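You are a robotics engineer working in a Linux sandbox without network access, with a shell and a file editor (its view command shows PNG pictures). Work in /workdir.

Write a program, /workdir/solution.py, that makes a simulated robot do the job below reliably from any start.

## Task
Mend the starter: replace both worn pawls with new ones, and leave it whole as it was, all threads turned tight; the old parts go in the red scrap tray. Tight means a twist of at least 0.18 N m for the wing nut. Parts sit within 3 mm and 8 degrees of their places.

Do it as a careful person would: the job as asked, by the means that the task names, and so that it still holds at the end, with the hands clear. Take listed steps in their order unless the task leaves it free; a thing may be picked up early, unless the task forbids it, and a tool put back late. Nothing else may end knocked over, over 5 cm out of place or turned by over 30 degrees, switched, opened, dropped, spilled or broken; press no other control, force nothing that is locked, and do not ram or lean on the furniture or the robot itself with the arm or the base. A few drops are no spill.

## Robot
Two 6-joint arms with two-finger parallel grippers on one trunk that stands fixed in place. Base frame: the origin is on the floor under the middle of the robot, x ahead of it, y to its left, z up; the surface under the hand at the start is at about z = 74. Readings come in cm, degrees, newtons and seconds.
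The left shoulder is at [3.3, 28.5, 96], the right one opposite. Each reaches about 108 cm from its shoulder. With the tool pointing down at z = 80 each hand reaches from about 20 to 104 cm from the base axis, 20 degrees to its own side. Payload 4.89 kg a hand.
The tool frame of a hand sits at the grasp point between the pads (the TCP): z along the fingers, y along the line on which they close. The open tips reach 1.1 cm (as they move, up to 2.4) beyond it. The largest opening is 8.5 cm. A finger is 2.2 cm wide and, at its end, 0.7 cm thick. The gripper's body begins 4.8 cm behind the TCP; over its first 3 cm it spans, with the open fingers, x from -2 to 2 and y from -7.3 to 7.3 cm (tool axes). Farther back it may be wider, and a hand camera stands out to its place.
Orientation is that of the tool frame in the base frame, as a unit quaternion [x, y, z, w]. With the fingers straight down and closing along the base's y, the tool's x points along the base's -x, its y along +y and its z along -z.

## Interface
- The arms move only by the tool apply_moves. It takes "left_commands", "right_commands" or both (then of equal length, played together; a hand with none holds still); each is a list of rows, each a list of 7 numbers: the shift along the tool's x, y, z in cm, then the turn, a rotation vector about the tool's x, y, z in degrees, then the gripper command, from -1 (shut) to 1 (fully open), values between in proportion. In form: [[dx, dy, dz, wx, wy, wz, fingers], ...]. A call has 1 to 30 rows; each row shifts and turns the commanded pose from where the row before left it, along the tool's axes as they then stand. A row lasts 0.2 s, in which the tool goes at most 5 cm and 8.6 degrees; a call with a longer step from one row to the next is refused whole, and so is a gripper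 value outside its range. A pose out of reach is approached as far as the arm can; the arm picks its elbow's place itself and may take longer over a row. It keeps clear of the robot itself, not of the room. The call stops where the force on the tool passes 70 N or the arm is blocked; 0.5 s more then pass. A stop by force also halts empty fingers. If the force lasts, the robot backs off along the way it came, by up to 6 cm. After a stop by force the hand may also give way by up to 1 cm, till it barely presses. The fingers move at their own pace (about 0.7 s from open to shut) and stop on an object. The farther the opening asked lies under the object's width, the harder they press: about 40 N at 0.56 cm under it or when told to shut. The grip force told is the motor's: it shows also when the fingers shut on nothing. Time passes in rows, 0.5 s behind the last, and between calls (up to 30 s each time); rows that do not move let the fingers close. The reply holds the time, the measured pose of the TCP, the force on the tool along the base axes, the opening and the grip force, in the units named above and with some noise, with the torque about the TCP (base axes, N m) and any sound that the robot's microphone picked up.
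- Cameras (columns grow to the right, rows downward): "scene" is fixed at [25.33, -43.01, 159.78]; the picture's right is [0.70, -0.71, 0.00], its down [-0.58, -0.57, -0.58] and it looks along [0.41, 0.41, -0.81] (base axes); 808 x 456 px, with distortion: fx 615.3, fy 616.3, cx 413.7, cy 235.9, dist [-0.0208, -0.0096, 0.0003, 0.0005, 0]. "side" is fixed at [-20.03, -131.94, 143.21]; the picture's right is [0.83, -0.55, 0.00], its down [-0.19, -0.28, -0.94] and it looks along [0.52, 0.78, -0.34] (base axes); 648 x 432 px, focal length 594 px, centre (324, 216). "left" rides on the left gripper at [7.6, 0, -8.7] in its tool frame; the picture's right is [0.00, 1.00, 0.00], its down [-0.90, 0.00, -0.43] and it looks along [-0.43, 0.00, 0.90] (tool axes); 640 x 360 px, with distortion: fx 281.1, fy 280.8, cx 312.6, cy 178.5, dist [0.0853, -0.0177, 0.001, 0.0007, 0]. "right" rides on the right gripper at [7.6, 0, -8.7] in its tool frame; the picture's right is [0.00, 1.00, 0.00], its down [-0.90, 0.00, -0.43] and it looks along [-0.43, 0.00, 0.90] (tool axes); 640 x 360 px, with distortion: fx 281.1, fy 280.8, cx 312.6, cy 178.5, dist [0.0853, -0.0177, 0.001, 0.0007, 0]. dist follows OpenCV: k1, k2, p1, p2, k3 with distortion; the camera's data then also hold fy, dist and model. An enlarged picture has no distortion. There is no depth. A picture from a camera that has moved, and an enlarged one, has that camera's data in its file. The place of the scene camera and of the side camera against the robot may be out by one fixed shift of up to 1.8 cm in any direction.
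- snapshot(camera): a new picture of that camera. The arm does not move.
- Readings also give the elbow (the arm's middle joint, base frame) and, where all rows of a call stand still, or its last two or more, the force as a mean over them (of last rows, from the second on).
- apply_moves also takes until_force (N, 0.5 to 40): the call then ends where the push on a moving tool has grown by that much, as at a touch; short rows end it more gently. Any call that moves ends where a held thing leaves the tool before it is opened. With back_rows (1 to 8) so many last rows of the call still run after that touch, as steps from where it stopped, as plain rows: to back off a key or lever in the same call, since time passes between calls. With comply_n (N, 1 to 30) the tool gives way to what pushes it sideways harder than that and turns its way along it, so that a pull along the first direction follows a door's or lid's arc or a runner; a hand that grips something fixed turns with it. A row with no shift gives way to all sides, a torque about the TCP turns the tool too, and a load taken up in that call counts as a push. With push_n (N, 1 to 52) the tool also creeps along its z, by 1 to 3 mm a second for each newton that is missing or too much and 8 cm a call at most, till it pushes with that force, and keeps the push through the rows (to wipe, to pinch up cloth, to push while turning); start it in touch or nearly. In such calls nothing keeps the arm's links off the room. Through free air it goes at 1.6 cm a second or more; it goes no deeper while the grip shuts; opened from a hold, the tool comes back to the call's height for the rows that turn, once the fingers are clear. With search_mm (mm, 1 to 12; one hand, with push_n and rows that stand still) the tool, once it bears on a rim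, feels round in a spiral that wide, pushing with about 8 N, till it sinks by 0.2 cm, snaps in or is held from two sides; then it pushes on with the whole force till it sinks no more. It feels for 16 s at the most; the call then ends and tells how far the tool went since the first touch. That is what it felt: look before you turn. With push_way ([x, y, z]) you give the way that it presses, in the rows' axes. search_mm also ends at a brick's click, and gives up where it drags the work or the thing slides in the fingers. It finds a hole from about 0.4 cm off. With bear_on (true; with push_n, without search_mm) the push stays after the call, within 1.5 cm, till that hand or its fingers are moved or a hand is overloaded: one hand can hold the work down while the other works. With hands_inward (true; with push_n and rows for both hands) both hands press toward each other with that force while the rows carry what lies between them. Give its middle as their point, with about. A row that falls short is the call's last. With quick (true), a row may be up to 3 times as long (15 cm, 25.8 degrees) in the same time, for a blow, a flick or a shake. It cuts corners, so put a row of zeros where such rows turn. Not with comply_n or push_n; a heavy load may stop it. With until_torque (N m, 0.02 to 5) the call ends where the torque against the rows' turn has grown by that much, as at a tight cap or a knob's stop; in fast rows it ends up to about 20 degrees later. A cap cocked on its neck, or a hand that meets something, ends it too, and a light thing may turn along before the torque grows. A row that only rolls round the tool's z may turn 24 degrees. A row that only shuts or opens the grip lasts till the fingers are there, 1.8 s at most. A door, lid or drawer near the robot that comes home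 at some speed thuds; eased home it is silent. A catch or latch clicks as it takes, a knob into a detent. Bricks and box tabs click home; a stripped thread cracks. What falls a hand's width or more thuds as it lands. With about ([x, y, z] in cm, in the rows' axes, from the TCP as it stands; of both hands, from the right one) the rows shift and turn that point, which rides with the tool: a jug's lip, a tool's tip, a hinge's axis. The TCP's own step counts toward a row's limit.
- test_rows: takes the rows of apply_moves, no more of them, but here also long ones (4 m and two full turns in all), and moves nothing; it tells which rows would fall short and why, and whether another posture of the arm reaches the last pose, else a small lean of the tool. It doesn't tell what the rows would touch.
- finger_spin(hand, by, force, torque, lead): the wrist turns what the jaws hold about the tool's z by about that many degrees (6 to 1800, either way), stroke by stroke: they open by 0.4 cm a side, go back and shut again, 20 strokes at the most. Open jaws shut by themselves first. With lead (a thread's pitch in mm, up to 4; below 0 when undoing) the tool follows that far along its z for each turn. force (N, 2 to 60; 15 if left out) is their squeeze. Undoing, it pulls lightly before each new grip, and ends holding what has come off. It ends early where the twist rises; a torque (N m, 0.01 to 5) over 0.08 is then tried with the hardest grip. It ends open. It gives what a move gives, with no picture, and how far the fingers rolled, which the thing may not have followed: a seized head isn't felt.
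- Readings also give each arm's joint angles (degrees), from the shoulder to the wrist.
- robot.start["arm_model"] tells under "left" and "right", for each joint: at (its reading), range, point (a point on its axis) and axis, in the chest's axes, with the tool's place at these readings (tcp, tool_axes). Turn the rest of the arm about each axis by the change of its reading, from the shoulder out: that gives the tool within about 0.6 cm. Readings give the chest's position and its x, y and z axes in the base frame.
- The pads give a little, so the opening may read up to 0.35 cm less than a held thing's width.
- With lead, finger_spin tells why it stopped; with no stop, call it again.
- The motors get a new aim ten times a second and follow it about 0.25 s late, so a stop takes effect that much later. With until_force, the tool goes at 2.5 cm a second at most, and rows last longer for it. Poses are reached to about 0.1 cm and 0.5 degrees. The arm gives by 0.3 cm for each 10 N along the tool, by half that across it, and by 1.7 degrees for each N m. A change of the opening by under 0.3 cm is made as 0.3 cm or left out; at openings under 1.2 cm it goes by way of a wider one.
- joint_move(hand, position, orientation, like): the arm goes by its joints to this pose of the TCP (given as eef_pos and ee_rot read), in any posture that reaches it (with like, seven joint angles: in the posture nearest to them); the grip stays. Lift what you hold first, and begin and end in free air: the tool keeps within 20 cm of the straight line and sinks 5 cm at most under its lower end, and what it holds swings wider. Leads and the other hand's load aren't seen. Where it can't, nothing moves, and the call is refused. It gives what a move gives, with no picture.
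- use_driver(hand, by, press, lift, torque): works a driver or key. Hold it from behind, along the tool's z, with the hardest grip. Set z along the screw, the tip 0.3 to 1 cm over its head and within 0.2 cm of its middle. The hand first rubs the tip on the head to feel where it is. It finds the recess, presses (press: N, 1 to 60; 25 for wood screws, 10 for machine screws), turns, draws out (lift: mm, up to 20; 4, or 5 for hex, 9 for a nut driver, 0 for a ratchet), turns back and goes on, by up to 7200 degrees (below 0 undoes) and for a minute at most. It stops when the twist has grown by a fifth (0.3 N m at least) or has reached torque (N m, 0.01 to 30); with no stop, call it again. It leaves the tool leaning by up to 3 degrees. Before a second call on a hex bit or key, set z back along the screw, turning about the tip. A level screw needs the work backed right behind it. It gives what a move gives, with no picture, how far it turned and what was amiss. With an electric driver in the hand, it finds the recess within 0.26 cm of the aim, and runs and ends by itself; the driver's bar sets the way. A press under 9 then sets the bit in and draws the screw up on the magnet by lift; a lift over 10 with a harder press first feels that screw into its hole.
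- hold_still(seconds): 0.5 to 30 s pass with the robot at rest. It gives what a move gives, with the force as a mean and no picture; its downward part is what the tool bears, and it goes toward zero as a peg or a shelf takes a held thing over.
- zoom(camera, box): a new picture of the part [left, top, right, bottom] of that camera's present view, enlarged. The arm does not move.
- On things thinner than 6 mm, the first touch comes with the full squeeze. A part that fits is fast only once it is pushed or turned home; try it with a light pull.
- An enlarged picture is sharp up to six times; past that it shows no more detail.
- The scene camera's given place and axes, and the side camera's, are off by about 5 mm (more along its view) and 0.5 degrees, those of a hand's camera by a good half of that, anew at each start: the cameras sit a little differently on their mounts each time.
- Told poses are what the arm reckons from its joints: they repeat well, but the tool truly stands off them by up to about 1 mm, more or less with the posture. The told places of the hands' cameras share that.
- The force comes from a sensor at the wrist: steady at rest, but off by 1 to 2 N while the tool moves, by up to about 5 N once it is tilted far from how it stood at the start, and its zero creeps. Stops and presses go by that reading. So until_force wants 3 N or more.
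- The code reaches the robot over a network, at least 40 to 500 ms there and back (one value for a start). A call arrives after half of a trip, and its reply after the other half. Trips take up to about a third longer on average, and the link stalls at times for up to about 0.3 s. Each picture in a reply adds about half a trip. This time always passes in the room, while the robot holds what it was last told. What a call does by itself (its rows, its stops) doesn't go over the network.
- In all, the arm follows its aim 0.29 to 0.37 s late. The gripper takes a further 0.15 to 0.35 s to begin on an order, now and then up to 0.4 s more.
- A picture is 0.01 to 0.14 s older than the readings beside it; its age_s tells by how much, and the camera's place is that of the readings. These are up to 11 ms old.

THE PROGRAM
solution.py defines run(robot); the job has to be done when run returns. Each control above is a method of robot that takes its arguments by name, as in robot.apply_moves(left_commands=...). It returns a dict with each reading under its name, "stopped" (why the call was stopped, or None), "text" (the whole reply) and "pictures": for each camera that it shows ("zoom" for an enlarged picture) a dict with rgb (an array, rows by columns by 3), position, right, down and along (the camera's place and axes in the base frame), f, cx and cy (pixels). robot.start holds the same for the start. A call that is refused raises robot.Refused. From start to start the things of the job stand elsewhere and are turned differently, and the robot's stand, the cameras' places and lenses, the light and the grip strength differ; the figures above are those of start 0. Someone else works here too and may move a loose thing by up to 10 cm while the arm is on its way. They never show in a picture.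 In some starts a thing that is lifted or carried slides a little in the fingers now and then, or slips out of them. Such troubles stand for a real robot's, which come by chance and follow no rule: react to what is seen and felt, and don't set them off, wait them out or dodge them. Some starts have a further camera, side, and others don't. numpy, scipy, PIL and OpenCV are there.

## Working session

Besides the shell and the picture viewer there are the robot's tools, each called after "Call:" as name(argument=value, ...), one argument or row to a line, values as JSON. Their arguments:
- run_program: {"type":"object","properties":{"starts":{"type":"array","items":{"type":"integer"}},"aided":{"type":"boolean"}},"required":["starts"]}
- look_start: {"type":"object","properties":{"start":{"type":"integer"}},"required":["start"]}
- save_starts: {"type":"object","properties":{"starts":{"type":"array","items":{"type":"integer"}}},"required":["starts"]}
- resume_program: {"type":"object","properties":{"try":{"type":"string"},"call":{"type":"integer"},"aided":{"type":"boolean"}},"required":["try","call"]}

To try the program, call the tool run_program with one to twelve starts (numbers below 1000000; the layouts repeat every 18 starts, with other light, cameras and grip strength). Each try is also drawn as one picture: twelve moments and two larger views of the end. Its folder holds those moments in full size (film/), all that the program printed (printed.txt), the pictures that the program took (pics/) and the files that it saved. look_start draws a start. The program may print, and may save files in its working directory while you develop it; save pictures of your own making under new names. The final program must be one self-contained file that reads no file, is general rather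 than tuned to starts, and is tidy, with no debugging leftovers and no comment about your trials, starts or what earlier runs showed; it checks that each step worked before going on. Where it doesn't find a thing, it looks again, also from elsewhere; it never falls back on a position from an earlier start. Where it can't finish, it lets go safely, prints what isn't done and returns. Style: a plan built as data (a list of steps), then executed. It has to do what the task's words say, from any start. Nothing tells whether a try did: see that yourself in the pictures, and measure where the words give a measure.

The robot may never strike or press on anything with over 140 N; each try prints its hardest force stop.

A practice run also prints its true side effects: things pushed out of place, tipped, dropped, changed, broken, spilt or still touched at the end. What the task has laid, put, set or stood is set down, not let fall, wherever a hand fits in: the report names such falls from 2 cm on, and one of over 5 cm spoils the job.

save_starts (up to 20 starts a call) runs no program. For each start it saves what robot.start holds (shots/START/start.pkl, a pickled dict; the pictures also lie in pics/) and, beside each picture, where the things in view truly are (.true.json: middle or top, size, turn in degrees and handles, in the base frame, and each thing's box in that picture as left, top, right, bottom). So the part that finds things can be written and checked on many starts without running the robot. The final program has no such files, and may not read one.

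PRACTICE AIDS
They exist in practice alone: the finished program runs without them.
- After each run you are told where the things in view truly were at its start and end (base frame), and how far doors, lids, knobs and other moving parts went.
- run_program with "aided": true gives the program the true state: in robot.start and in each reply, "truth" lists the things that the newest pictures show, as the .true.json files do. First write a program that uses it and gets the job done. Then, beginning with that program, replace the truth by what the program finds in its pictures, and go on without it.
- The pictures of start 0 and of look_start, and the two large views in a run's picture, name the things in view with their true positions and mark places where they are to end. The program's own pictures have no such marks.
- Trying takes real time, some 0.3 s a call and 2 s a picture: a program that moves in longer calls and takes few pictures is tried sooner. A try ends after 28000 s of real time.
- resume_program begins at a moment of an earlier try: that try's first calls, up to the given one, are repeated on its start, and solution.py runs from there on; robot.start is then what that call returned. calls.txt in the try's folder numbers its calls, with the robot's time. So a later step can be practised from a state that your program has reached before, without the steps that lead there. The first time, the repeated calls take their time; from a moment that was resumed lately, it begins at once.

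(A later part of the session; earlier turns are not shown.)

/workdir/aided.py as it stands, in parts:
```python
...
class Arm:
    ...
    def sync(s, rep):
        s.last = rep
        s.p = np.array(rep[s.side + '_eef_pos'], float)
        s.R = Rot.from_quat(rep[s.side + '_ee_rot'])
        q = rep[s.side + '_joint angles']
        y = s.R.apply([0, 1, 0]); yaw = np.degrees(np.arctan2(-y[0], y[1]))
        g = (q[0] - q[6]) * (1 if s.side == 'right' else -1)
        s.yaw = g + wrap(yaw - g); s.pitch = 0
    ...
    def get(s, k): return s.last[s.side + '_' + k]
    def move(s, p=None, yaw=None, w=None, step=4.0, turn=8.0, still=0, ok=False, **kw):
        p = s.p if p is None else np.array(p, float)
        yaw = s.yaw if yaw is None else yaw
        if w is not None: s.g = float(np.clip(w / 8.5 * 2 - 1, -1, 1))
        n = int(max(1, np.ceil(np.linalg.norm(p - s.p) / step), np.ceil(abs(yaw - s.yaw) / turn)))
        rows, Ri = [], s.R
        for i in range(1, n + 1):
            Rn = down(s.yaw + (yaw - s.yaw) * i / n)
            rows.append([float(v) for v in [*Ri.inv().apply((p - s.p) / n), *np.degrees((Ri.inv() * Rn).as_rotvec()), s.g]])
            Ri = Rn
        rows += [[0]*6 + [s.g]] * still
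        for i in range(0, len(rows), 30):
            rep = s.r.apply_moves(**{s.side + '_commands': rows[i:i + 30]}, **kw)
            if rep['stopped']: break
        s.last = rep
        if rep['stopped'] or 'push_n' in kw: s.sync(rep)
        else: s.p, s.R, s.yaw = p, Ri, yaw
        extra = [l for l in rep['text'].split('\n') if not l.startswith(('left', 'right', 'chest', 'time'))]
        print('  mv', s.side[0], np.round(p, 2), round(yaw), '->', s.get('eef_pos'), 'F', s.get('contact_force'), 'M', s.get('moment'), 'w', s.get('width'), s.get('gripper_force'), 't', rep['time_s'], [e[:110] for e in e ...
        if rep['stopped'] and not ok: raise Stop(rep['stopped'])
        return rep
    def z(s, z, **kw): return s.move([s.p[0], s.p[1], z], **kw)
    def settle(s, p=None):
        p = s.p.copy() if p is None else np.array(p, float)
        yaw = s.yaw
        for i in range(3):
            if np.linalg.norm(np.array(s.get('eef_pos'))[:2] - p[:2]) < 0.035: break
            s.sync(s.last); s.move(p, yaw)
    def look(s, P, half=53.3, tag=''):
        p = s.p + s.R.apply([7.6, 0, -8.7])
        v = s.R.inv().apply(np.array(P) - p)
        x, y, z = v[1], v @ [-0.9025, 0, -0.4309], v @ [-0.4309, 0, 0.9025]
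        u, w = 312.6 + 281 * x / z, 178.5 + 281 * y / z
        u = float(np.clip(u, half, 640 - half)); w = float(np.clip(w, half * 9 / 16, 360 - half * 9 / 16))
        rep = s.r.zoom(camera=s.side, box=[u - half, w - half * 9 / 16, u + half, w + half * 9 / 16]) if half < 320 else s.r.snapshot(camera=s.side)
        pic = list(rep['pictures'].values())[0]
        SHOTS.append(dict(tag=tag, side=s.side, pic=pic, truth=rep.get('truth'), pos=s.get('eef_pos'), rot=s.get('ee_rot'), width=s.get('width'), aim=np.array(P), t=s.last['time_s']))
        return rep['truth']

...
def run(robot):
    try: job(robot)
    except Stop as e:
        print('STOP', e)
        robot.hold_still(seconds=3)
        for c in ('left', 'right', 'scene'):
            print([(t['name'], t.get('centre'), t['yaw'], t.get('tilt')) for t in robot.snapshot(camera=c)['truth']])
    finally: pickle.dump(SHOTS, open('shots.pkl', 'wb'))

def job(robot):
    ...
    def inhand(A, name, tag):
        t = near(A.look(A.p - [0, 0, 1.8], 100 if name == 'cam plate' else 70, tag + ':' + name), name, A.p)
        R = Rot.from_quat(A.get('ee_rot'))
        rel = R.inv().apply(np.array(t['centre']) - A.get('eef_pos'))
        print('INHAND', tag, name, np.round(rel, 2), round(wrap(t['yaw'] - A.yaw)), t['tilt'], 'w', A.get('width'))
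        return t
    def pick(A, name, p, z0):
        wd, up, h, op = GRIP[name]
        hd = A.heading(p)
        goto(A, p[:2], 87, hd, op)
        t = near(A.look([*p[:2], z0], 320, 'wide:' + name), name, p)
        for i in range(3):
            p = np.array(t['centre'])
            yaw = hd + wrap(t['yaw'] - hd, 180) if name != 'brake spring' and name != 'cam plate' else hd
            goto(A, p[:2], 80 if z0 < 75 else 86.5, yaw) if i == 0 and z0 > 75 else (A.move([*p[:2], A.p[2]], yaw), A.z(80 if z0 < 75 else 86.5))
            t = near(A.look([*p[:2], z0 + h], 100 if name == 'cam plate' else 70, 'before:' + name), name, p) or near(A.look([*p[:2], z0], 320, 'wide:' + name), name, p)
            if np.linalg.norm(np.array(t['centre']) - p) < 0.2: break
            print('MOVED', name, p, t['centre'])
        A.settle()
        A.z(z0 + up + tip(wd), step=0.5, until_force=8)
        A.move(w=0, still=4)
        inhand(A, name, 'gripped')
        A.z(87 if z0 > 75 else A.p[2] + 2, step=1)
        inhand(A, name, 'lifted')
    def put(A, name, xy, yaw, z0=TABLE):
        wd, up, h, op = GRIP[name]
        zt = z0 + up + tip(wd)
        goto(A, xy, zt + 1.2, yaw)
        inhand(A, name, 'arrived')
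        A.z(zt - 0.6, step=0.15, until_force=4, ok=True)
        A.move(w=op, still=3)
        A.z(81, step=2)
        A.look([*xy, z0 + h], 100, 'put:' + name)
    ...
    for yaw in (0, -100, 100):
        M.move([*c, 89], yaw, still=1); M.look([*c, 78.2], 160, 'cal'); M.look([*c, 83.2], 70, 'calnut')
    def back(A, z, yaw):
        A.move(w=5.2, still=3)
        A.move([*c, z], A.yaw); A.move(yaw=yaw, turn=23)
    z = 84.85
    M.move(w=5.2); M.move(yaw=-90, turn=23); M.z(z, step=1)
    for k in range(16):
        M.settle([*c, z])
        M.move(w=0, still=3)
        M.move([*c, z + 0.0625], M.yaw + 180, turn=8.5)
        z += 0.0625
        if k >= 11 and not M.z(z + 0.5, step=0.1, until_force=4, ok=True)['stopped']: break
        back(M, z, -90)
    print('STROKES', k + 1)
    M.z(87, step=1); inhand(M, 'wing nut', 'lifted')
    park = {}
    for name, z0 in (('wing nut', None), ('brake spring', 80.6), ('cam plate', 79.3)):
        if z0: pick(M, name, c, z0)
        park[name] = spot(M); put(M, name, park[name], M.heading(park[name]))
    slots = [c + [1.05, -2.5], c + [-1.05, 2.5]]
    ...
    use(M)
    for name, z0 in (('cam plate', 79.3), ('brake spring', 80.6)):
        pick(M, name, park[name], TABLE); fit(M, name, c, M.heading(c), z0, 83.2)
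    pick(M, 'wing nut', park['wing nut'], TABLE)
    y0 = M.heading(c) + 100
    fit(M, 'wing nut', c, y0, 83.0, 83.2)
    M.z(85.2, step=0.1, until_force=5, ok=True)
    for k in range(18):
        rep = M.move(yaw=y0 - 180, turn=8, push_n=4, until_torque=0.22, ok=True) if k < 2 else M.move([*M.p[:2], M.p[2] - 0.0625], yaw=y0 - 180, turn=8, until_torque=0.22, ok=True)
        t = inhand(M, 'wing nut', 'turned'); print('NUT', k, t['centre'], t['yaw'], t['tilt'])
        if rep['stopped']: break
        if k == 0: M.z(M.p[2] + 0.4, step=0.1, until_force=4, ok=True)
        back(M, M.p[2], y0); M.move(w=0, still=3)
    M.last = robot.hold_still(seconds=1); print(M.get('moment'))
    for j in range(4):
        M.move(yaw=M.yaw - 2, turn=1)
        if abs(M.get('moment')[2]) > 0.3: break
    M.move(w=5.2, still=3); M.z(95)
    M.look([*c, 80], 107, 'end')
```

```bash
cd /workdir; ls runs; p=$(ls -d runs/* | tail -1); grep -v "^  mv" $p/printed.txt | cut -c1-200; tail -22 $p/printed.txt | cut -c1-230
```

```text
002_start0
003_start0
004_start0
005_start0
006_start0
007_start0
008_start0
009_start0
STROKES 13
INHAND lifted wing nut [-0.   -0.05  1.64] 0 1 w 1.48
INHAND arrived wing nut [-0.05 -0.07  1.59] -1 1 w 1.48
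INHAND gripped brake spring [ 0.04 -0.06  1.84] -111 0 w 1.52
INHAND lifted brake spring [ 0.01 -0.1   1.77] -111 0 w 1.52
INHAND arrived brake spring [0.03 0.   1.76] -111 0 w 1.52
INHAND gripped cam plate [ 0.05 -0.07  2.14] -111 0 w 2.18
INHAND lifted cam plate [ 0.   -0.09  2.14] -111 0 w 2.18
INHAND arrived cam plate [ 0.06 -0.05  2.13] -111 0 w 2.18
INHAND gripped worn pawl [-0.01 -0.01  2.09] 0 0 w 3.31
INHAND lifted worn pawl [-0.03 -0.01  2.1 ] 0 0 w 3.31
INHAND arrived worn pawl [-0.02 -0.05  2.18] 0 0 w 3.31
INHAND gripped worn pawl [ 0.02 -0.02  2.12] 179 0 w 3.31
INHAND lifted worn pawl [ 0.02 -0.04  2.19] 179 0 w 3.31
INHAND arrived worn pawl [0.05 0.03 2.2 ] 179 0 w 3.31
INHAND gripped new pawl [-0.12 -0.08  2.13] 0 0 w 3.35
INHAND lifted new pawl [-0.13 -0.08  2.25] 0 0 w 3.35
INHAND again new pawl [-0.13 -0.08  2.25] 0 0 w 3.35
INHAND arrived new pawl [-0.07  0.06  2.24] 0 1 w 3.35
INHAND above new pawl [-0.02  0.07  2.23] 0 0 w 3.35
SEAT new pawl 0.08
FITTED new pawl [66.5, -7.5, 78.8] -90.0 0
INHAND gripped new pawl [ 0.03 -0.03  2.16] 179 0 w 3.31
INHAND lifted new pawl [ 0.05 -0.01  2.19] 179 0 w 3.31
INHAND again new pawl [ 0.05 -0.01  2.19] 179 0 w 3.31
INHAND arrived new pawl [-0.04  0.05  2.22] 179 1 w 3.31
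INHAND above new pawl [-0.03  0.06  2.18] 179 1 w 3.31
SEAT new pawl 0.07
FITTED new pawl [64.5, -2.5, 78.8] 90.0 0
INHAND gripped cam plate [-0.05 -0.02  2.25] -111 0 w 2.18
INHAND lifted cam plate [-0.1  -0.01  2.34] -111 0 w 2.18
INHAND arrived cam plate [-0.13 -0.04  2.34] -111 0 w 2.18
INHAND above cam plate [-0.01 -0.05  2.27] -110 0 w 2.18
SEAT cam plate 0.09
FITTED cam plate [65.5, -5.0, 80.0] -90.0 0
INHAND gripped brake spring [ 0.   -0.04  1.87] -111 0 w 1.52
INHAND lifted brake spring [ 0.02 -0.02  1.87] -111 0 w 1.52
INHAND arrived brake spring [0.01 0.03 1.86] -111 0 w 1.52
INHAND above brake spring [-0.02 -0.07  1.87] -112 0 w 1.52
SEAT brake spring -0.0
FITTED brake spring [65.5, -5.1, 81.4] -91.0 0
INHAND gripped wing nut [ 0.06 -0.07  1.65] 0 0 w 1.48
INHAND lifted wing nut [ 0.08 -0.06  1.62] 0 0 w 1.48
INHAND arrived wing nut [ 0.11 -0.07  1.65] -1 0 w 1.48
INHAND above wing nut [ 0.22 -0.01  1.62] 0 0 w 1.48
INHAND turned wing nut [0.06 0.06 1.67] 0 0 w 1.48
NUT 0 [65.5, -5.0, 83.9] -59.0 0
INHAND turned wing nut [0.07 0.04 1.72] 180 0 w 1.48
NUT 1 [65.5, -5.0, 83.8] 121.0 0
INHAND turned wing nut [0.18 0.04 1.47] 0 0 w 1.48
NUT 2 [65.5, -5.0, 83.8] -59.0 0
INHAND turned wing nut [0.17 0.06 1.61] 179 0 w 1.48
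NUT 3 [65.5, -5.0, 83.7] 120.0 0
INHAND turned wing nut [0.17 0.05 1.57] -1 0 w 1.48
NUT 4 [65.5, -5.0, 83.7] -60.0 0
INHAND turned wing nut [0.2  0.03 1.71] 179 0 w 1.48
NUT 5 [65.5, -5.0, 83.6] 120.0 0
INHAND turned wing nut [0.21 0.02 1.79] -1 0 w 1.48
NUT 6 [65.5, -5.0, 83.5] -60.0 0
INHAND turned wing nut [0.19 0.04 1.79] 179 0 w 1.48
NUT 7 [65.5, -5.0, 83.5] 120.0 0
INHAND turned wing nut [0.16 0.05 1.9 ] -1 0 w 1.48
NUT 8 [65.5, -5.0, 83.4] -60.0 0
INHAND turned wing nut [0.19 0.04 1.99] 179 0 w 1.48
NUT 9 [65.5, -5.0, 83.3] 120.0 0
INHAND turned wing nut [0.17 0.02 2.01] -2 0 w 1.48
NUT 10 [65.5, -5.0, 83.3] -61.0 0
INHAND turned wing nut [0.06 0.04 2.09] 180 0 w 1.48
NUT 11 [65.5, -5.0, 83.2] 126.0 0
[-0.04, 0.02, -0.08]
INHAND turned wing nut [0.19 0.04 1.99] 179 0 w 1.48
NUT 9 [65.5, -5.0, 83.3] 120.0 0
  mv r [65.5  -5.   85.02] -59 -> [65.57, -5.19, 85.29] F [0.2, 0.8, 0.9] M [-0.12, 0.03, -0.02] w 5.19 0.1 t 611.9 []
  mv r [65.5  -5.   85.02] -59 -> [65.57, -5.19, 85.29] F [-0.2, 0.8, 0.8] M [-0.11, -0.03, -0.01] w 5.19 0.0 t 612.8 []
  mv r [65.5  -5.   85.02] 121 -> [65.42, -4.76, 85.38] F [0.1, 0.2, 0.5] M [-0.02, 0.0, -0.01] w 5.19 0.1 t 615.2 []
  mv r [65.5  -5.   85.02] 121 -> [65.35, -4.82, 85.38] F [-2.1, -1.5, 1.1] M [-0.05, 0.09, -0.02] w 1.48 38.9 t 617.4 []
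  mv r [65.5  -5.   84.96] -59 -> [65.57, -5.15, 85.31] F [1.7, -11.3, 0.7] M [-0.26, -0.08, 0.01] w 1.48 39.5 t 622.7 []
INHAND turned wing nut [0.17 0.02 2.01] -2 0 w 1.48
NUT 10 [65.5, -5.0, 83.3] -61.0 0
  mv r [65.5  -5.   84.96] -59 -> [65.57, -5.16, 85.32] F [0.2, 0.4, 0.5] M [-0.05, 0.01, -0.02] w 5.19 0.1 t 625.3 []
  mv r [65.5  -5.   84.96] -59 -> [65.57, -5.16, 85.32] F [0.3, 0.8, 0.4] M [-0.1, 0.04, -0.03] w 5.19 0.1 t 626.2 []
  mv r [65.5  -5.   84.96] 121 -> [65.4, -4.78, 85.34] F [0.1, 0.3, 0.8] M [-0.05, -0.01, -0.01] w 5.19 0.1 t 628.6 []
  mv r [65.5  -5.   84.96] 121 -> [65.35, -4.8, 85.34] F [-2.2, -0.9, 1.0] M [-0.1, 0.03, -0.01] w 1.48 39.3 t 631.1 []
  mv r [65.5 -5.  84.9] -59 -> [65.51, -5.06, 85.29] F [-0.7, 1.3, 0.4] M [0.01, -0.01, -0.15] w 1.48 39.4 t 636.4 ['stopped in row 23 (right hand): the torque grew by the amount asked; the commanded pose is now the measured on']
INHAND turned wing nut [0.06 0.04 2.09] 180 0 w 1.48
NUT 11 [65.5, -5.0, 83.2] 126.0 0
[-0.04, 0.02, -0.08]
  mv r [65.51 -5.06 85.29] -56 -> [65.51, -5.09, 85.3] F [-2.7, 1.8, 0.8] M [-0.04, 0.01, 0.19] w 1.48 39.7 t 639.2 []
  mv r [65.51 -5.06 85.29] -58 -> [65.52, -5.11, 85.3] F [0.0, -0.2, 0.6] M [-0.05, 0.03, 0.28] w 1.52 39.9 t 640.4 []
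  mv r [65.51 -5.06 85.29] -60 -> [65.52, -5.11, 85.3] F [0.4, 0.6, 0.9] M [-0.08, -0.06, 0.31] w 1.52 39.5 t 641.5 []
  mv r [65.51 -5.06 85.29] -60 -> [65.52, -5.11, 85.3] F [-0.1, 0.4, 0.9] M [-0.07, -0.03, -0.01] w 5.19 0.0 t 643.6 []
  mv r [65.51 -5.06 95.  ] -60 -> [65.5, -5.12, 95.02] F [0.3, 0.2, 0.2] M [-0.03, 0.04, -0.01] w 5.19 0.1 t 644.9 []
```

```bash
cd /workdir; p=runs/009_start0; n=$(grep -n "INHAND above wing nut" $p/printed.txt | cut -d: -f1); sed -n "$((n-3)),$((n+26))p" $p/printed.txt | cut -c1-260; sed -n 6,22p $p/printed.txt | cut -c1-150; ls -la $p
```

```text
  mv r [65.38 -4.94 86.26] 121 -> [65.37, -5.01, 86.35] F [0.3, 0.1, 0.4] M [0.0, 0.03, 0.0] w 1.48 40.1 t 478.7 []
  mv r [65.38 -4.94 86.26] 121 -> [65.31, -4.91, 86.21] F [0.1, -0.1, 0.8] M [0.03, -0.01, 0.0] w 1.48 39.7 t 479.6 []
  mv r [65.38 -4.94 86.26] 121 -> [65.48, -4.91, 86.22] F [0.3, 0.2, 0.7] M [-0.02, 0.02, -0.01] w 1.48 40.1 t 480.5 []
INHAND above wing nut [ 0.22 -0.01  1.62] 0 0 w 1.48
  mv r [65.38 -4.94 85.2 ] 121 -> [65.4, -4.9, 85.63] F [-0.3, 0.2, 0.8] M [0.03, 0.01, 0.01] w 1.48 39.5 t 482.8 ['stopped in row 8 (right hand): the force on the tool changed by as much as was asked; the commanded pose now l']
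  mv r [65.4  -4.9  85.63] -59 -> [65.47, -5.08, 85.57] F [4.1, -2.9, 3.4] M [-0.18, -0.02, 0.02] w 1.48 40.3 t 488.1 []
INHAND turned wing nut [0.06 0.06 1.67] 0 0 w 1.48
NUT 0 [65.5, -5.0, 83.9] -59.0 0
  mv r [65.47 -5.08 85.97] -59 -> [65.48, -5.09, 85.57] F [3.0, -2.1, 1.1] M [-0.06, 0.01, 0.02] w 1.48 40.1 t 489.5 ['stopped in row 4 (right hand): the force on the tool changed by as much as was asked; the commanded pose now l']
  mv r [65.48 -5.09 85.57] -59 -> [65.36, -4.95, 85.57] F [0.1, 0.2, 0.8] M [-0.04, 0.0, -0.01] w 5.19 0.2 t 491.0 []
  mv r [65.5  -5.   85.57] -59 -> [65.43, -4.88, 85.57] F [0.0, 0.0, 1.1] M [-0.01, -0.03, -0.01] w 5.19 0.1 t 491.9 []
  mv r [65.5  -5.   85.57] 121 -> [65.42, -4.89, 85.57] F [0.0, 0.0, 0.1] M [0.0, -0.01, 0.0] w 5.19 0.1 t 494.2 []
  mv r [65.5  -5.   85.57] 121 -> [65.4, -4.89, 85.57] F [-0.5, -0.5, 0.7] M [0.0, 0.01, 0.0] w 1.48 39.7 t 496.6 []
  mv r [65.5  -5.   85.57] -59 -> [65.51, -5.09, 85.52] F [1.2, -8.9, 2.9] M [-0.18, -0.14, 0.03] w 1.48 39.5 t 501.9 []
INHAND turned wing nut [0.07 0.04 1.72] 180 0 w 1.48
NUT 1 [65.5, -5.0, 83.8] 121.0 0
  mv r [65.51 -5.09 85.52] -59 -> [65.43, -4.89, 85.4] F [0.1, 0.1, 0.6] M [-0.01, -0.01, 0.0] w 5.19 0.0 t 503.9 []
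  mv r [65.5  -5.   85.52] -59 -> [65.44, -4.75, 85.4] F [0.5, 0.1, 0.4] M [-0.01, 0.05, 0.0] w 5.19 0.0 t 504.8 []
  mv r [65.5  -5.   85.52] 121 -> [65.43, -4.76, 85.34] F [0.1, -0.1, 0.5] M [0.02, 0.0, -0.01] w 5.19 0.1 t 507.1 []
  mv r [65.5  -5.   85.52] 121 -> [65.35, -4.82, 85.34] F [-2.8, -1.8, 1.1] M [-0.03, 0.05, -0.03] w 1.48 39.6 t 509.3 []
  mv r [65.5  -5.   85.46] -59 -> [65.55, -5.17, 85.27] F [2.3, -10.8, 0.4] M [-0.22, -0.15, 0.03] w 1.48 39.9 t 514.6 []
INHAND turned wing nut [0.18 0.04 1.47] 0 0 w 1.48
NUT 2 [65.5, -5.0, 83.8] -59.0 0
  mv r [65.5  -5.   85.46] -59 -> [65.55, -5.18, 85.27] F [-0.2, 0.8, 0.3] M [-0.12, -0.05, -0.01] w 5.19 0.1 t 517.2 []
  mv r [65.5  -5.   85.46] -59 -> [65.55, -5.18, 85.27] F [-0.3, 0.8, 0.4] M [-0.11, -0.06, 0.0] w 5.19 0.0 t 518.1 []
  mv r [65.5  -5.   85.46] 121 -> [65.41, -4.77, 85.38] F [0.2, 0.3, 0.4] M [-0.04, 0.02, -0.02] w 5.19 0.0 t 520.5 []
  mv r [65.5  -5.   85.46] 121 -> [65.36, -4.83, 85.36] F [-2.1, -1.3, 1.1] M [-0.05, 0.05, -0.03] w 1.48 40.3 t 522.8 []
  mv r [65.5 -5.  85.4] -59 -> [65.54, -5.17, 85.31] F [1.9, -10.8, 0.5] M [-0.24, -0.16, 0.04] w 1.48 40.5 t 528.2 []
INHAND turned wing nut [0.17 0.06 1.61] 179 0 w 1.48
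NUT 3 [65.5, -5.0, 83.7] 120.0 0
  mv r [65.5 -5.  89. ] 100 -> [65.51, -5.04, 88.91] F [0.3, 0.0, 0.6] M [-0.03, 0.02, 0.01] w 8.5 0.1 t 17.9 []
  mv r [65.5 -5.  89. ] 100 -> [65.51, -5.04, 88.91] F [0.2, -0.3, 0.2] M [0.02, 0.01, 0.01] w 5.23 0.0 t 19.4 []
  mv r [65.5 -5.  89. ] -90 -> [65.52, -5.05, 88.91] F [0.2, 0.2, 0.7] M [-0.02, 0.0, 0.0] w 5.23 0.1 t 21.9 []
  mv r [65.5  -5.   84.85] -90 -> [65.48, -5.01, 84.75] F [-0.2, 0.2, 0.5] M [-0.01, -0.05, 0.01] w 5.23 0.0 t 23.6 []
  mv r [65.5  -5.   84.85] -90 -> [65.45, -5.01, 84.76] F [-1.5, 0.2, 0.2] M [0.14, 0.05, -0.02] w 1.48 39.8 t 25.9 []
  mv r [65.5  -5.   84.91] 90 -> [65.46, -4.97, 84.83] F [-2.6, 1.8, 0.5] M [0.01, -0.03, -0.02] w 1.48 39.8 t 31.1 []
  mv r [65.5  -5.   84.91] 90 -> [65.51, -5.04, 84.82] F [-0.2, 0.3, 0.2] M [-0.04, -0.03, 0.01] w 5.19 0.0 t 33.2 []
  mv r [65.5  -5.   84.91] 90 -> [65.51, -5.04, 84.82] F [-0.1, 0.2, -0.1] M [-0.02, -0.03, 0.01] w 5.19 0.1 t 34.1 []
  mv r [65.5  -5.   84.91] -90 -> [65.52, -5.05, 84.83] F [-0.3, 0.1, 0.3] M [-0.01, -0.05, -0.01] w 5.19 0.1 t 36.4 []
  mv r [65.5  -5.   84.91] -90 -> [65.45, -4.96, 84.83] F [-0.4, 0.1, 0.2] M [-0.01, -0.07, 0.0] w 5.19 0.1 t 37.3 []
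  mv r [65.5  -5.   84.91] -90 -> [65.53, -5.03, 84.95] F [-0.1, 0.0, 0.1] M [-0.01, -0.03, 0.0] w 5.19 0.1 t 38.3 []
  mv r [65.5  -5.   84.91] -90 -> [65.51, -5.0, 84.94] F [-0.5, 0.2, 0.4] M [-0.05, -0.09, 0.0] w 5.19 0.0 t 39.2 []
  mv r [65.5  -5.   84.91] -90 -> [65.45, -5.0, 84.93] F [-2.5, -0.1, 0.3] M [-0.03, 0.09, 0.0] w 1.48 39.8 t 41.5 []
  mv r [65.5  -5.   84.98] 90 -> [65.44, -5.0, 84.99] F [-3.5, -2.4, 3.1] M [-0.11, 0.08, -0.04] w 1.48 39.8 t 46.6 []
  mv r [65.5  -5.   84.98] 90 -> [65.44, -5.0, 84.99] F [-0.6, 0.1, 0.2] M [-0.01, -0.08, 0.0] w 5.19 0.0 t 49.1 []
  mv r [65.5  -5.   84.98] 90 -> [65.44, -5.0, 84.99] F [-0.4, 0.0, -0.1] M [0.0, -0.05, -0.01] w 5.19 0.0 t 50.1 []
  mv r [65.5  -5.   84.98] -90 -> [65.49, -4.93, 84.9] F [-0.4, 0.2, -0.2] M [-0.04, -0.07, 0.0] w 5.19 0.0 t 52.4 []
total 62044
drwxr-xr-x  4 agent agent     4096 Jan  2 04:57 .
drwxr-xr-x 10 agent agent     4096 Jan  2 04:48 ..
-rw-r--r--  1 agent agent     9041 Jan  1  1970 calls.txt
drwxr-xr-x  2 agent agent     4096 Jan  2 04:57 film
-rw-r--r--  1 agent agent  1350255 Jan  1  1970 film.png
drwxr-xr-x  2 agent agent    12288 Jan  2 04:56 pics
-rw-r--r--  1 agent agent    42152 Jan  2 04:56 printed.txt
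-rw-r--r--  1 agent agent 62081275 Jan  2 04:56 shots.pkl
-rw-r--r--  1 agent agent    12119 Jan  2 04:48 solution.py
```

```bash
cd /workdir; df -h . | tail -1; python3 - <<'E'
s=open('aided.py').read()
s=s.replace("""        else: s.p, s.R, s.yaw = p, Ri, yaw
""","""        else:
            s.p, s.R, s.yaw = p, Ri, yaw
            e = np.array(s.get('eef_pos')) - p
            if np.linalg.norm(s.get('contact_force')) < 2.5:
                if np.linalg.norm(e) > 0.16: s.sync(rep)
                else: s.p = p + 0.3 * e
""")
s=s.replace("""        for i in range(3):
            if np.linalg.norm(np.array(s.get('eef_pos'))[:2] - p[:2]) < 0.035: break
            s.sync(s.last); s.move(p, yaw)
""","""        if np.linalg.norm(s.p - p) > 0.05: s.move(p, yaw)
""")
s=s.replace("""        pic = list(rep['pictures'].values())[0]
""","""        pic = dict(list(rep['pictures'].values())[0]); pic['rgb'] = cv2.imencode('.png', pic['rgb'])[1]
""")
s=s.replace("""        A.move(w=5.2, still=3)
        A.move([*c, z], A.yaw); A.move(yaw=yaw, turn=23)""","""        A.move(w=5.2, still=1)
        A.move(yaw=yaw, turn=23); A.move([*c, z])""")
s=s.replace("""        M.settle([*c, z])
        M.move(w=0, still=3)
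        M.move([*c, z + 0.0625], M.yaw + 180, turn=8.5)
""","""        M.move(w=0, still=1)
        M.move(yaw=M.yaw + 180, turn=20)
""")
s=s.replace("if k >= 11 and not M.z(z + 0.5,","if k >= 11 and not M.z(z + 0.6,")
s=s.replace("""rep = M.move(yaw=y0 - 180, turn=8, push_n=4, until_torque=0.22, ok=True) if k < 2 else M.move([*M.p[:2], M.p[2] - 0.0625], yaw=y0 - 180, turn=8, until_torque=0.22, ok=True)""",
"""rep = M.move(yaw=y0 - 180, turn=8, push_n=4, until_torque=0.22, ok=True) if k < 1 else M.move(yaw=y0 - 180, turn=20 if k < 10 else 8, until_torque=0.22, ok=True)""")
s=s.replace("back(M, M.p[2], y0); M.move(w=0, still=3)","back(M, 85.55 - 0.0625 * k, y0); M.move(w=0, still=1)")
s=s.replace("""        t = inhand(M, 'wing nut', 'turned'); print('NUT', k, t['centre'], t['yaw'], t['tilt'])
""","""        if k == 0 or rep['stopped']: t = inhand(M, 'wing nut', 'turned'); print('NUT', k, t['centre'], t['yaw'], t['tilt'])
""")
s=s.replace("A.move(w=0, still=4)","A.move(w=0, still=1)").replace("A.move(w=op, still=3)","A.move(w=op, still=1)")
s=s.replace("""        print('STOP', e)
        robot.hold_still(seconds=3)""","""        print('STOP', e)
        print(robot.hold_still(seconds=3)['text'])""")
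open('aided.py','w').write(s)
E
cp aided.py solution.py
```

```text
/dev/vda        252G  1.7G   80G   2% /
```

Call:
run_program(
  starts=[1,2,3,4,5,6,7,8,9,10,11,12],
  aided=true,
)

```text
start 1: the program ran to its end; ended at 280 s after 146 calls; force stops 0; side effects: none; picture: runs/010_start1/film.png
truly, at the start (base frame, cm): new pawl middle [68.9, -10.2, 74.5], turned 27.0 degrees; new pawl middle [65.1, -23.5, 74.5], turned 157.0 degrees; cam plate middle [80.5, 0.0, 80.0], turned -90.0 degrees; brake spring middle [80.5, 0.0, 81.4], turned -90.0 degrees; wing nut middle [80.5, 0.0, 83.2], turned -90.0 degrees; worn pawl middle [81.5, -2.5, 78.8], turned -90.0 degrees; worn pawl middle [79.5, 2.5, 78.8], turned 90.0 degrees; red scrap tray top [78.8, 31.8, 74.4], turned -102.0 degrees; scrap tray middle [78.8, 31.8, 75.5], turned -102.0 degrees
truly, at the end (base frame, cm): new pawl middle [68.9, -10.2, 74.5], turned 27.0 degrees; new pawl middle [65.1, -23.5, 74.5], turned 157.0 degrees; cam plate middle [62.5, 8.0, 74.7], turned -79.0 degrees; brake spring middle [80.6, -18.0, 74.8], turned -103.0 degrees; wing nut middle [62.5, 0.3, 75.0], turned 26.0 degrees; worn pawl middle [76.7, 33.4, 75.0], turned 93.0 degrees; worn pawl middle [79.5, 2.5, 78.8], turned 90.0 degrees; red scrap tray top [78.8, 31.8, 74.4], turned -102.0 degrees; scrap tray middle [78.8, 31.8, 75.5], turned -102.0 degrees; leaflet middle [101.3, -4.4, 87.3], turned -95.0 degrees
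6.97] F [-0.5, -1.1, -0.1] M [0.14, -0.06, 0.0] w 3.34 39.1 t 271.1 []
  mv l [78.8 31.8 87. ] 2 -> [78.8, 31.82, 87.02] F [0.1, -1.8, -0.2] M [0.25, 0.0, 0.0] w 0.0 30.4 t 274.6 ['stopped in row 12 (left hand): the held thing left the tool; the commanded pose is now the measured one']
STOP stopped in row 12 (left hand): the held thing left the tool; the commanded pose is now the measured one
time_s: 278.5
left_eef_pos: [78.81, 31.8, 87.04]
left_ee_rot: [-0.02, 1.0, 0.001, -0.001]
left_contact_force: [0.2, -1.9, 0.0]
left_mean force: [0.23, -1.89, -0.13]
left_moment: [0.26, 0.02, 0.01]
left_width: 0.0
left_gripper_force: 30.9
left_joint angles: [-2.5, 39.8, 0.0, 76.5, 116.2, 90.1, -0.2]
left_elbow: [33.2, 42.5, 128.6]
right_eef_pos: [44.95, -41.92, 100.04]
right_ee_rot: [0.0, 1.0, 0.0, -0.002]
right_contact_force: [-0.4, 0.2, -0.8]
right_mean force: [-0.34, 0.21, -0.87]
right_moment: [-0.02, -0.06, -0.01]
right_width: 3.38
right_gripper_force: 0.0
right_joint angles: [-20.0, -14.1, 0.0, 123.4, 109.1, 90.1, -20.0]
right_elbow: [-3.5, -37.81, 137.19]
chest position: [-0.0, -0.0, 96.02]
chest axes: [[1.0, 0.0, 0.0], [0.0, 1.0, 0.0], [0.0, 0.0, 1.0]]
[('new pawl', [68.9, -10.2, 74.5], 27.0, 0), ('new pawl', [65.1, -23.5, 74.5], 157.0, 0), ('cam plate', [62.5, 8.0, 74.7], -79.0, 0), ('brake spring', [80.6, -18.0, 74.8], -103.0, 0), ('wing nut', [62.5, 0.3, 75.0], 26.0, 0), ('worn pawl', [76.7, 33.4, 75.0], 93.0, 90), ('worn pawl', [79.5, 2.5, 78.8], 90.0, 0), ('red scrap tray', None, -102.0, None), ('scrap tray', [78.8, 31.8, 75.5], -102.0, 0), ('leaflet', [101.3, -4.4, 87.3], -95.0, 0)]
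[('new pawl', [68.9, -10.2, 74.5], 27.0, 0), ('new pawl', [65.1, -23.5, 74.5], 157.0, 0), ('cam plate', [62.5, 8.0, 74.7], -79.0, 0), ('brake spring', [80.6, -18.0, 74.8], -103.0, 0), ('wing nut', [62.5, 0.3, 75.0], 26.0, 0), ('worn pawl', [76.7, 33.4, 75.0], 93.0, 90), ('worn pawl', [79.5, 2.5, 78.8], 90.0, 0), ('red scrap tray', None, -102.0, None), ('scrap tray', [78.8, 31.8, 75.5], -102.0, 0), ('leaflet', [101.3, -4.4, 87.3], -95.0, 0)]
[('new pawl', [68.9, -10.2, 74.5], 27.0, 0), ('new pawl', [65.1, -23.5, 74.5], 157.0, 0), ('cam plate', [62.5, 8.0, 74.7], -79.0, 0), ('brake spring', [80.6, -18.0, 74.8], -103.0, 0), ('wing nut', [62.5, 0.3, 75.0], 26.0, 0), ('worn pawl', [76.7, 33.4, 75.0], 93.0, 90), ('worn pawl', [79.5, 2.5, 78.8], 90.0, 0), ('red scrap tray', None, -102.0, None), ('scrap tray', [78.8, 31.8, 75.5], -102.0, 0), ('leaflet', [101.3, -4.4, 87.3], -95.0, 0)]

start 2: the program ran to its end; ended at 568 s after 355 calls; force stops 0; side effects: none; picture: runs/010_start2/film.png
truly, at the start (base frame, cm): new pawl middle [51.1, -19.3, 74.5], turned -18.0 degrees; new pawl middle [76.1, -26.3, 74.5], turned 112.0 degrees; cam plate middle [75.5, -5.0, 80.0], turned -90.0 degrees; brake spring middle [75.5, -5.0, 81.4], turned -90.0 degrees; wing nut middle [75.5, -5.0, 83.2], turned -90.0 degrees; worn pawl middle [76.5, -7.5, 78.8], turned -90.0 degrees; worn pawl middle [74.5, -2.5, 78.8], turned 90.0 degrees; red scrap tray top [81.7, 22.7, 74.4], turned -115.0 degrees; scrap tray middle [81.7, 22.7, 75.5], turned -115.0 degrees
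truly, at the end (base frame, cm): new pawl middle [76.5, -7.4, 78.8], turned -90.0 degrees; new pawl middle [74.4, -2.5, 78.8], turned 88.0 degrees; cam plate middle [75.5, -4.9, 80.0], turned -89.0 degrees; brake spring middle [75.5, -5.0, 81.4], turned -92.0 degrees; wing nut middle [75.5, -5.0, 83.2], turned 124.0 degrees; worn pawl middle [80.3, 23.3, 74.9], turned -25.0 degrees; worn pawl middle [83.2, 22.1, 74.9], turned 155.0 degrees; red scrap tray top [81.7, 22.7, 74.4], turned -115.0 degrees; leaflet middle [104.3, 8.9, 87.3], turned -99.0 degrees; scrap tray middle [81.7, 22.7, 75.5], turned -115.0 degrees
8 25.8 t 524.8 []
  mv r [75.49 -4.99 85.07] -62 -> [75.46, -4.98, 85.11] F [-0.5, 0.0, 0.3] M [0.0, -0.06, 0.02] w 5.19 0.0 t 526.6 []
  mv r [75.48 -4.99 85.08] 118 -> [75.47, -4.96, 85.08] F [-0.2, 0.1, 0.7] M [-0.03, -0.02, 0.03] w 5.19 0.0 t 529.0 []
  mv r [75.5  -5.   84.99] 118 -> [75.49, -4.96, 84.99] F [-0.5, -0.1, 0.6] M [0.01, -0.07, 0.03] w 5.19 0.0 t 530.0 []
  mv r [75.5  -4.99 84.99] 118 -> [75.53, -4.99, 85.0] F [0.4, 2.3, 0.8] M [0.02, -0.03, 0.03] w 1.48 26.0 t 531.8 []
  mv r [75.51 -4.99 84.99] -62 -> [75.55, -5.08, 84.94] F [0.9, -2.8, -0.1] M [0.04, 0.05, 0.06] w 1.48 25.8 t 537.2 []
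  mv r [75.51 -4.99 84.99] -62 -> [75.53, -4.98, 84.95] F [0.0, 0.2, 0.5] M [-0.02, 0.01, 0.02] w 5.19 0.0 t 539.1 []
  mv r [75.51 -4.99 84.98] 118 -> [75.51, -4.98, 85.0] F [0.2, -0.4, 0.0] M [0.05, 0.04, 0.01] w 5.19 0.1 t 541.5 []
  mv r [75.5  -5.   84.92] 118 -> [75.52, -4.98, 84.99] F [0.2, -0.3, -0.1] M [0.04, 0.04, 0.01] w 5.19 0.0 t 542.5 []
  mv r [75.51 -4.99 84.94] 118 -> [75.51, -4.98, 84.88] F [-0.8, -0.3, 0.3] M [0.02, -0.09, 0.01] w 1.48 25.8 t 544.7 []
  mv r [75.51 -4.99 84.93] -62 -> [75.51, -4.98, 84.83] F [0.0, 1.7, -0.5] M [0.02, 0.01, 0.18] w 1.55 25.5 t 550.1 []
  mv r [75.51 -4.99 84.9 ] -62 -> [75.51, -4.98, 84.93] F [0.6, 0.3, 0.1] M [-0.04, 0.1, 0.03] w 5.24 0.0 t 551.9 []
  mv r [75.51 -4.98 84.91] 118 -> [75.5, -5.04, 84.93] F [-0.4, 0.0, -0.5] M [-0.01, -0.05, 0.01] w 5.24 0.1 t 554.3 []
  mv r [75.5  -5.   84.86] 118 -> [75.51, -5.05, 84.82] F [-0.3, -0.2, 0.1] M [0.02, -0.04, 0.01] w 5.24 0.1 t 555.4 []
  mv r [75.5  -5.01 84.85] 118 -> [75.54, -5.03, 84.85] F [0.6, 0.4, 0.3] M [0.03, -0.06, 0.04] w 1.55 26.0 t 557.4 []
  mv r [75.51 -5.02 84.85] -62 -> [75.54, -5.01, 84.84] F [0.1, 0.6, 0.4] M [-0.03, 0.0, -0.08] w 1.6 25.7 t 559.1 ['stopped in row 3 (right hand): the torque grew by the amount asked; the commanded pose is now the measured one']
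INHAND turned wing nut [-0.02  0.04  1.64] 26 0 w 1.6
NUT 12 [75.5, -5.0, 83.2] 125.0 0
[-0.03, 0.01, -0.02]
  mv r [75.54 -5.01 84.84] 97 -> [75.54, -5.02, 84.84] F [-0.8, -0.8, 0.6] M [0.05, -0.08, 0.22] w 1.6 26.3 t 562.3 []
  mv r [75.54 -5.01 84.84] 95 -> [75.54, -5.03, 84.84] F [-0.2, -0.4, 0.8] M [0.02, -0.14, 0.34] w 1.6 25.5 t 563.5 []
  mv r [75.54 -5.02 84.84] 95 -> [75.54, -5.03, 84.84] F [-0.9, -0.2, 0.7] M [0.04, -0.12, 0.03] w 5.19 0.0 t 565.7 []
  mv r [75.54 -5.02 95.  ] 95 -> [75.53, -5.02, 95.03] F [-0.1, 0.1, -0.1] M [-0.03, -0.01, 0.01] w 5.19 0.1 t 567.1 []

start 3: the program ran to its end; ended at 258 s after 168 calls; force stops 0; side effects: none; picture: runs/010_start3/film.png
truly, at the start (base frame, cm): new pawl middle [69.5, -7.2, 74.5], turned -44.0 degrees; new pawl middle [85.1, -6.8, 74.5], turned 54.0 degrees; cam plate middle [75.5, 10.0, 80.0], turned -90.0 degrees; brake spring middle [75.5, 10.0, 81.4], turned -90.0 degrees; wing nut middle [75.5, 10.0, 83.2], turned -90.0 degrees; worn pawl middle [76.5, 7.5, 78.8], turned -90.0 degrees; worn pawl middle [74.5, 12.5, 78.8], turned 90.0 degrees; red scrap tray top [69.4, 38.2, 74.4], turned -69.0 degrees; scrap tray middle [69.4, 38.2, 75.5], turned -69.0 degrees
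truly, at the end (base frame, cm): new pawl middle [69.5, -7.2, 74.5], turned -44.0 degrees; new pawl middle [85.1, -6.8, 74.5], turned 54.0 degrees; cam plate middle [57.5, 17.9, 74.7], turned -87.0 degrees; brake spring middle [57.6, 2.0, 74.8], turned -102.0 degrees; wing nut middle [57.4, 10.0, 75.0], turned -18.0 degrees; worn pawl middle [68.0, 37.6, 74.9], turned 21.0 degrees; worn pawl middle [72.8, 35.1, 75.0], turned 115.0 degrees; red scrap tray top [69.4, 38.2, 74.4], turned -69.0 degrees; scrap tray middle [69.4, 38.2, 75.5], turned -69.0 degrees; leaflet middle [105.7, 16.0, 87.3], turned -84.0 degrees
, -0.3, -0.4] M [0.04, 0.1, -0.01] w 3.36 39.0 t 250.9 []
  mv l [69.4 38.2 87. ] 9 -> [69.7, 36.74, 87.04] F [0.0, -0.7, -0.3] M [0.11, -0.01, 0.01] w 0.0 31.3 t 254.1 ['heard: thud', 'stopped in row 13 (left hand): the held thing left the tool; the commanded pose is now the measured one']
STOP stopped in row 13 (left hand): the held thing left the tool; the commanded pose is now the measured one
time_s: 257.6
left_eef_pos: [69.7, 36.73, 87.08]
left_ee_rot: [-0.024, 1.0, -0.001, -0.001]
left_contact_force: [0.3, -0.6, -0.4]
left_mean force: [0.21, -0.53, -0.29]
left_moment: [0.1, 0.05, 0.01]
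left_width: 0.0
left_gripper_force: 31.0
left_joint angles: [-7.4, 28.4, 0.0, 96.0, 124.2, 89.9, -4.7]
left_elbow: [26.09, 43.89, 133.39]
right_eef_pos: [44.98, -41.94, 100.04]
right_ee_rot: [0.0, 1.0, 0.0, 0.0]
right_contact_force: [0.4, 0.4, -0.3]
right_mean force: [0.51, 0.52, -0.37]
right_moment: [-0.09, 0.04, 0.01]
right_width: 8.53
right_gripper_force: 0.1
right_joint angles: [-20.0, -14.1, 0.0, 123.5, 109.3, 90.0, -20.0]
right_elbow: [-3.5, -37.81, 137.2]
chest position: [-0.01, 0.01, 95.99]
chest axes: [[1.0, 0.0, 0.0], [0.0, 1.0, 0.0], [0.0, 0.0, 1.0]]
[('new pawl', [69.5, -7.2, 74.5], -44.0, 0), ('new pawl', [85.1, -6.8, 74.5], 54.0, 0), ('cam plate', [57.5, 17.9, 74.7], -87.0, 0), ('brake spring', [57.6, 2.0, 74.8], -102.0, 0), ('wing nut', [57.4, 10.0, 75.0], -18.0, 0), ('worn pawl', [68.0, 37.6, 74.9], 21.0, 0), ('worn pawl', [72.8, 35.1, 75.0], 115.0, 90), ('red scrap tray', None, -69.0, None), ('scrap tray', [69.4, 38.2, 75.5], -69.0, 0), ('leaflet', [105.7, 16.0, 87.3], -84.0, 0)]
[('new pawl', [69.5, -7.2, 74.5], -44.0, 0), ('new pawl', [85.1, -6.8, 74.5], 54.0, 0), ('cam plate', [57.5, 17.9, 74.7], -87.0, 0), ('brake spring', [57.6, 2.0, 74.8], -102.0, 0), ('wing nut', [57.4, 10.0, 75.0], -18.0, 0), ('worn pawl', [68.0, 37.6, 74.9], 21.0, 0), ('worn pawl', [72.8, 35.1, 75.0], 115.0, 90), ('red scrap tray', None, -69.0, None), ('scrap tray', [69.4, 38.2, 75.5], -69.0, 0), ('leaflet', [105.7, 16.0, 87.3], -84.0, 0)]
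[('new pawl', [69.5, -7.2, 74.5], -44.0, 0), ('new pawl', [85.1, -6.8, 74.5], 54.0, 0), ('cam plate', [57.5, 17.9, 74.7], -87.0, 0), ('brake spring', [57.6, 2.0, 74.8], -102.0, 0), ('wing nut', [57.4, 10.0, 75.0], -18.0, 0), ('worn pawl', [68.0, 37.6, 74.9], 21.0, 0), ('worn pawl', [72.8, 35.1, 75.0], 115.0, 90), ('red scrap tray', None, -69.0, None), ('scrap tray', [69.4, 38.2, 75.5], -69.0, 0), ('leaflet', [105.7, 16.0, 87.3], -84.0, 0)]

start 4: the program ran to its end; ended at 595 s after 350 calls; force stops 0; side effects: none; picture: runs/010_start4/film.png
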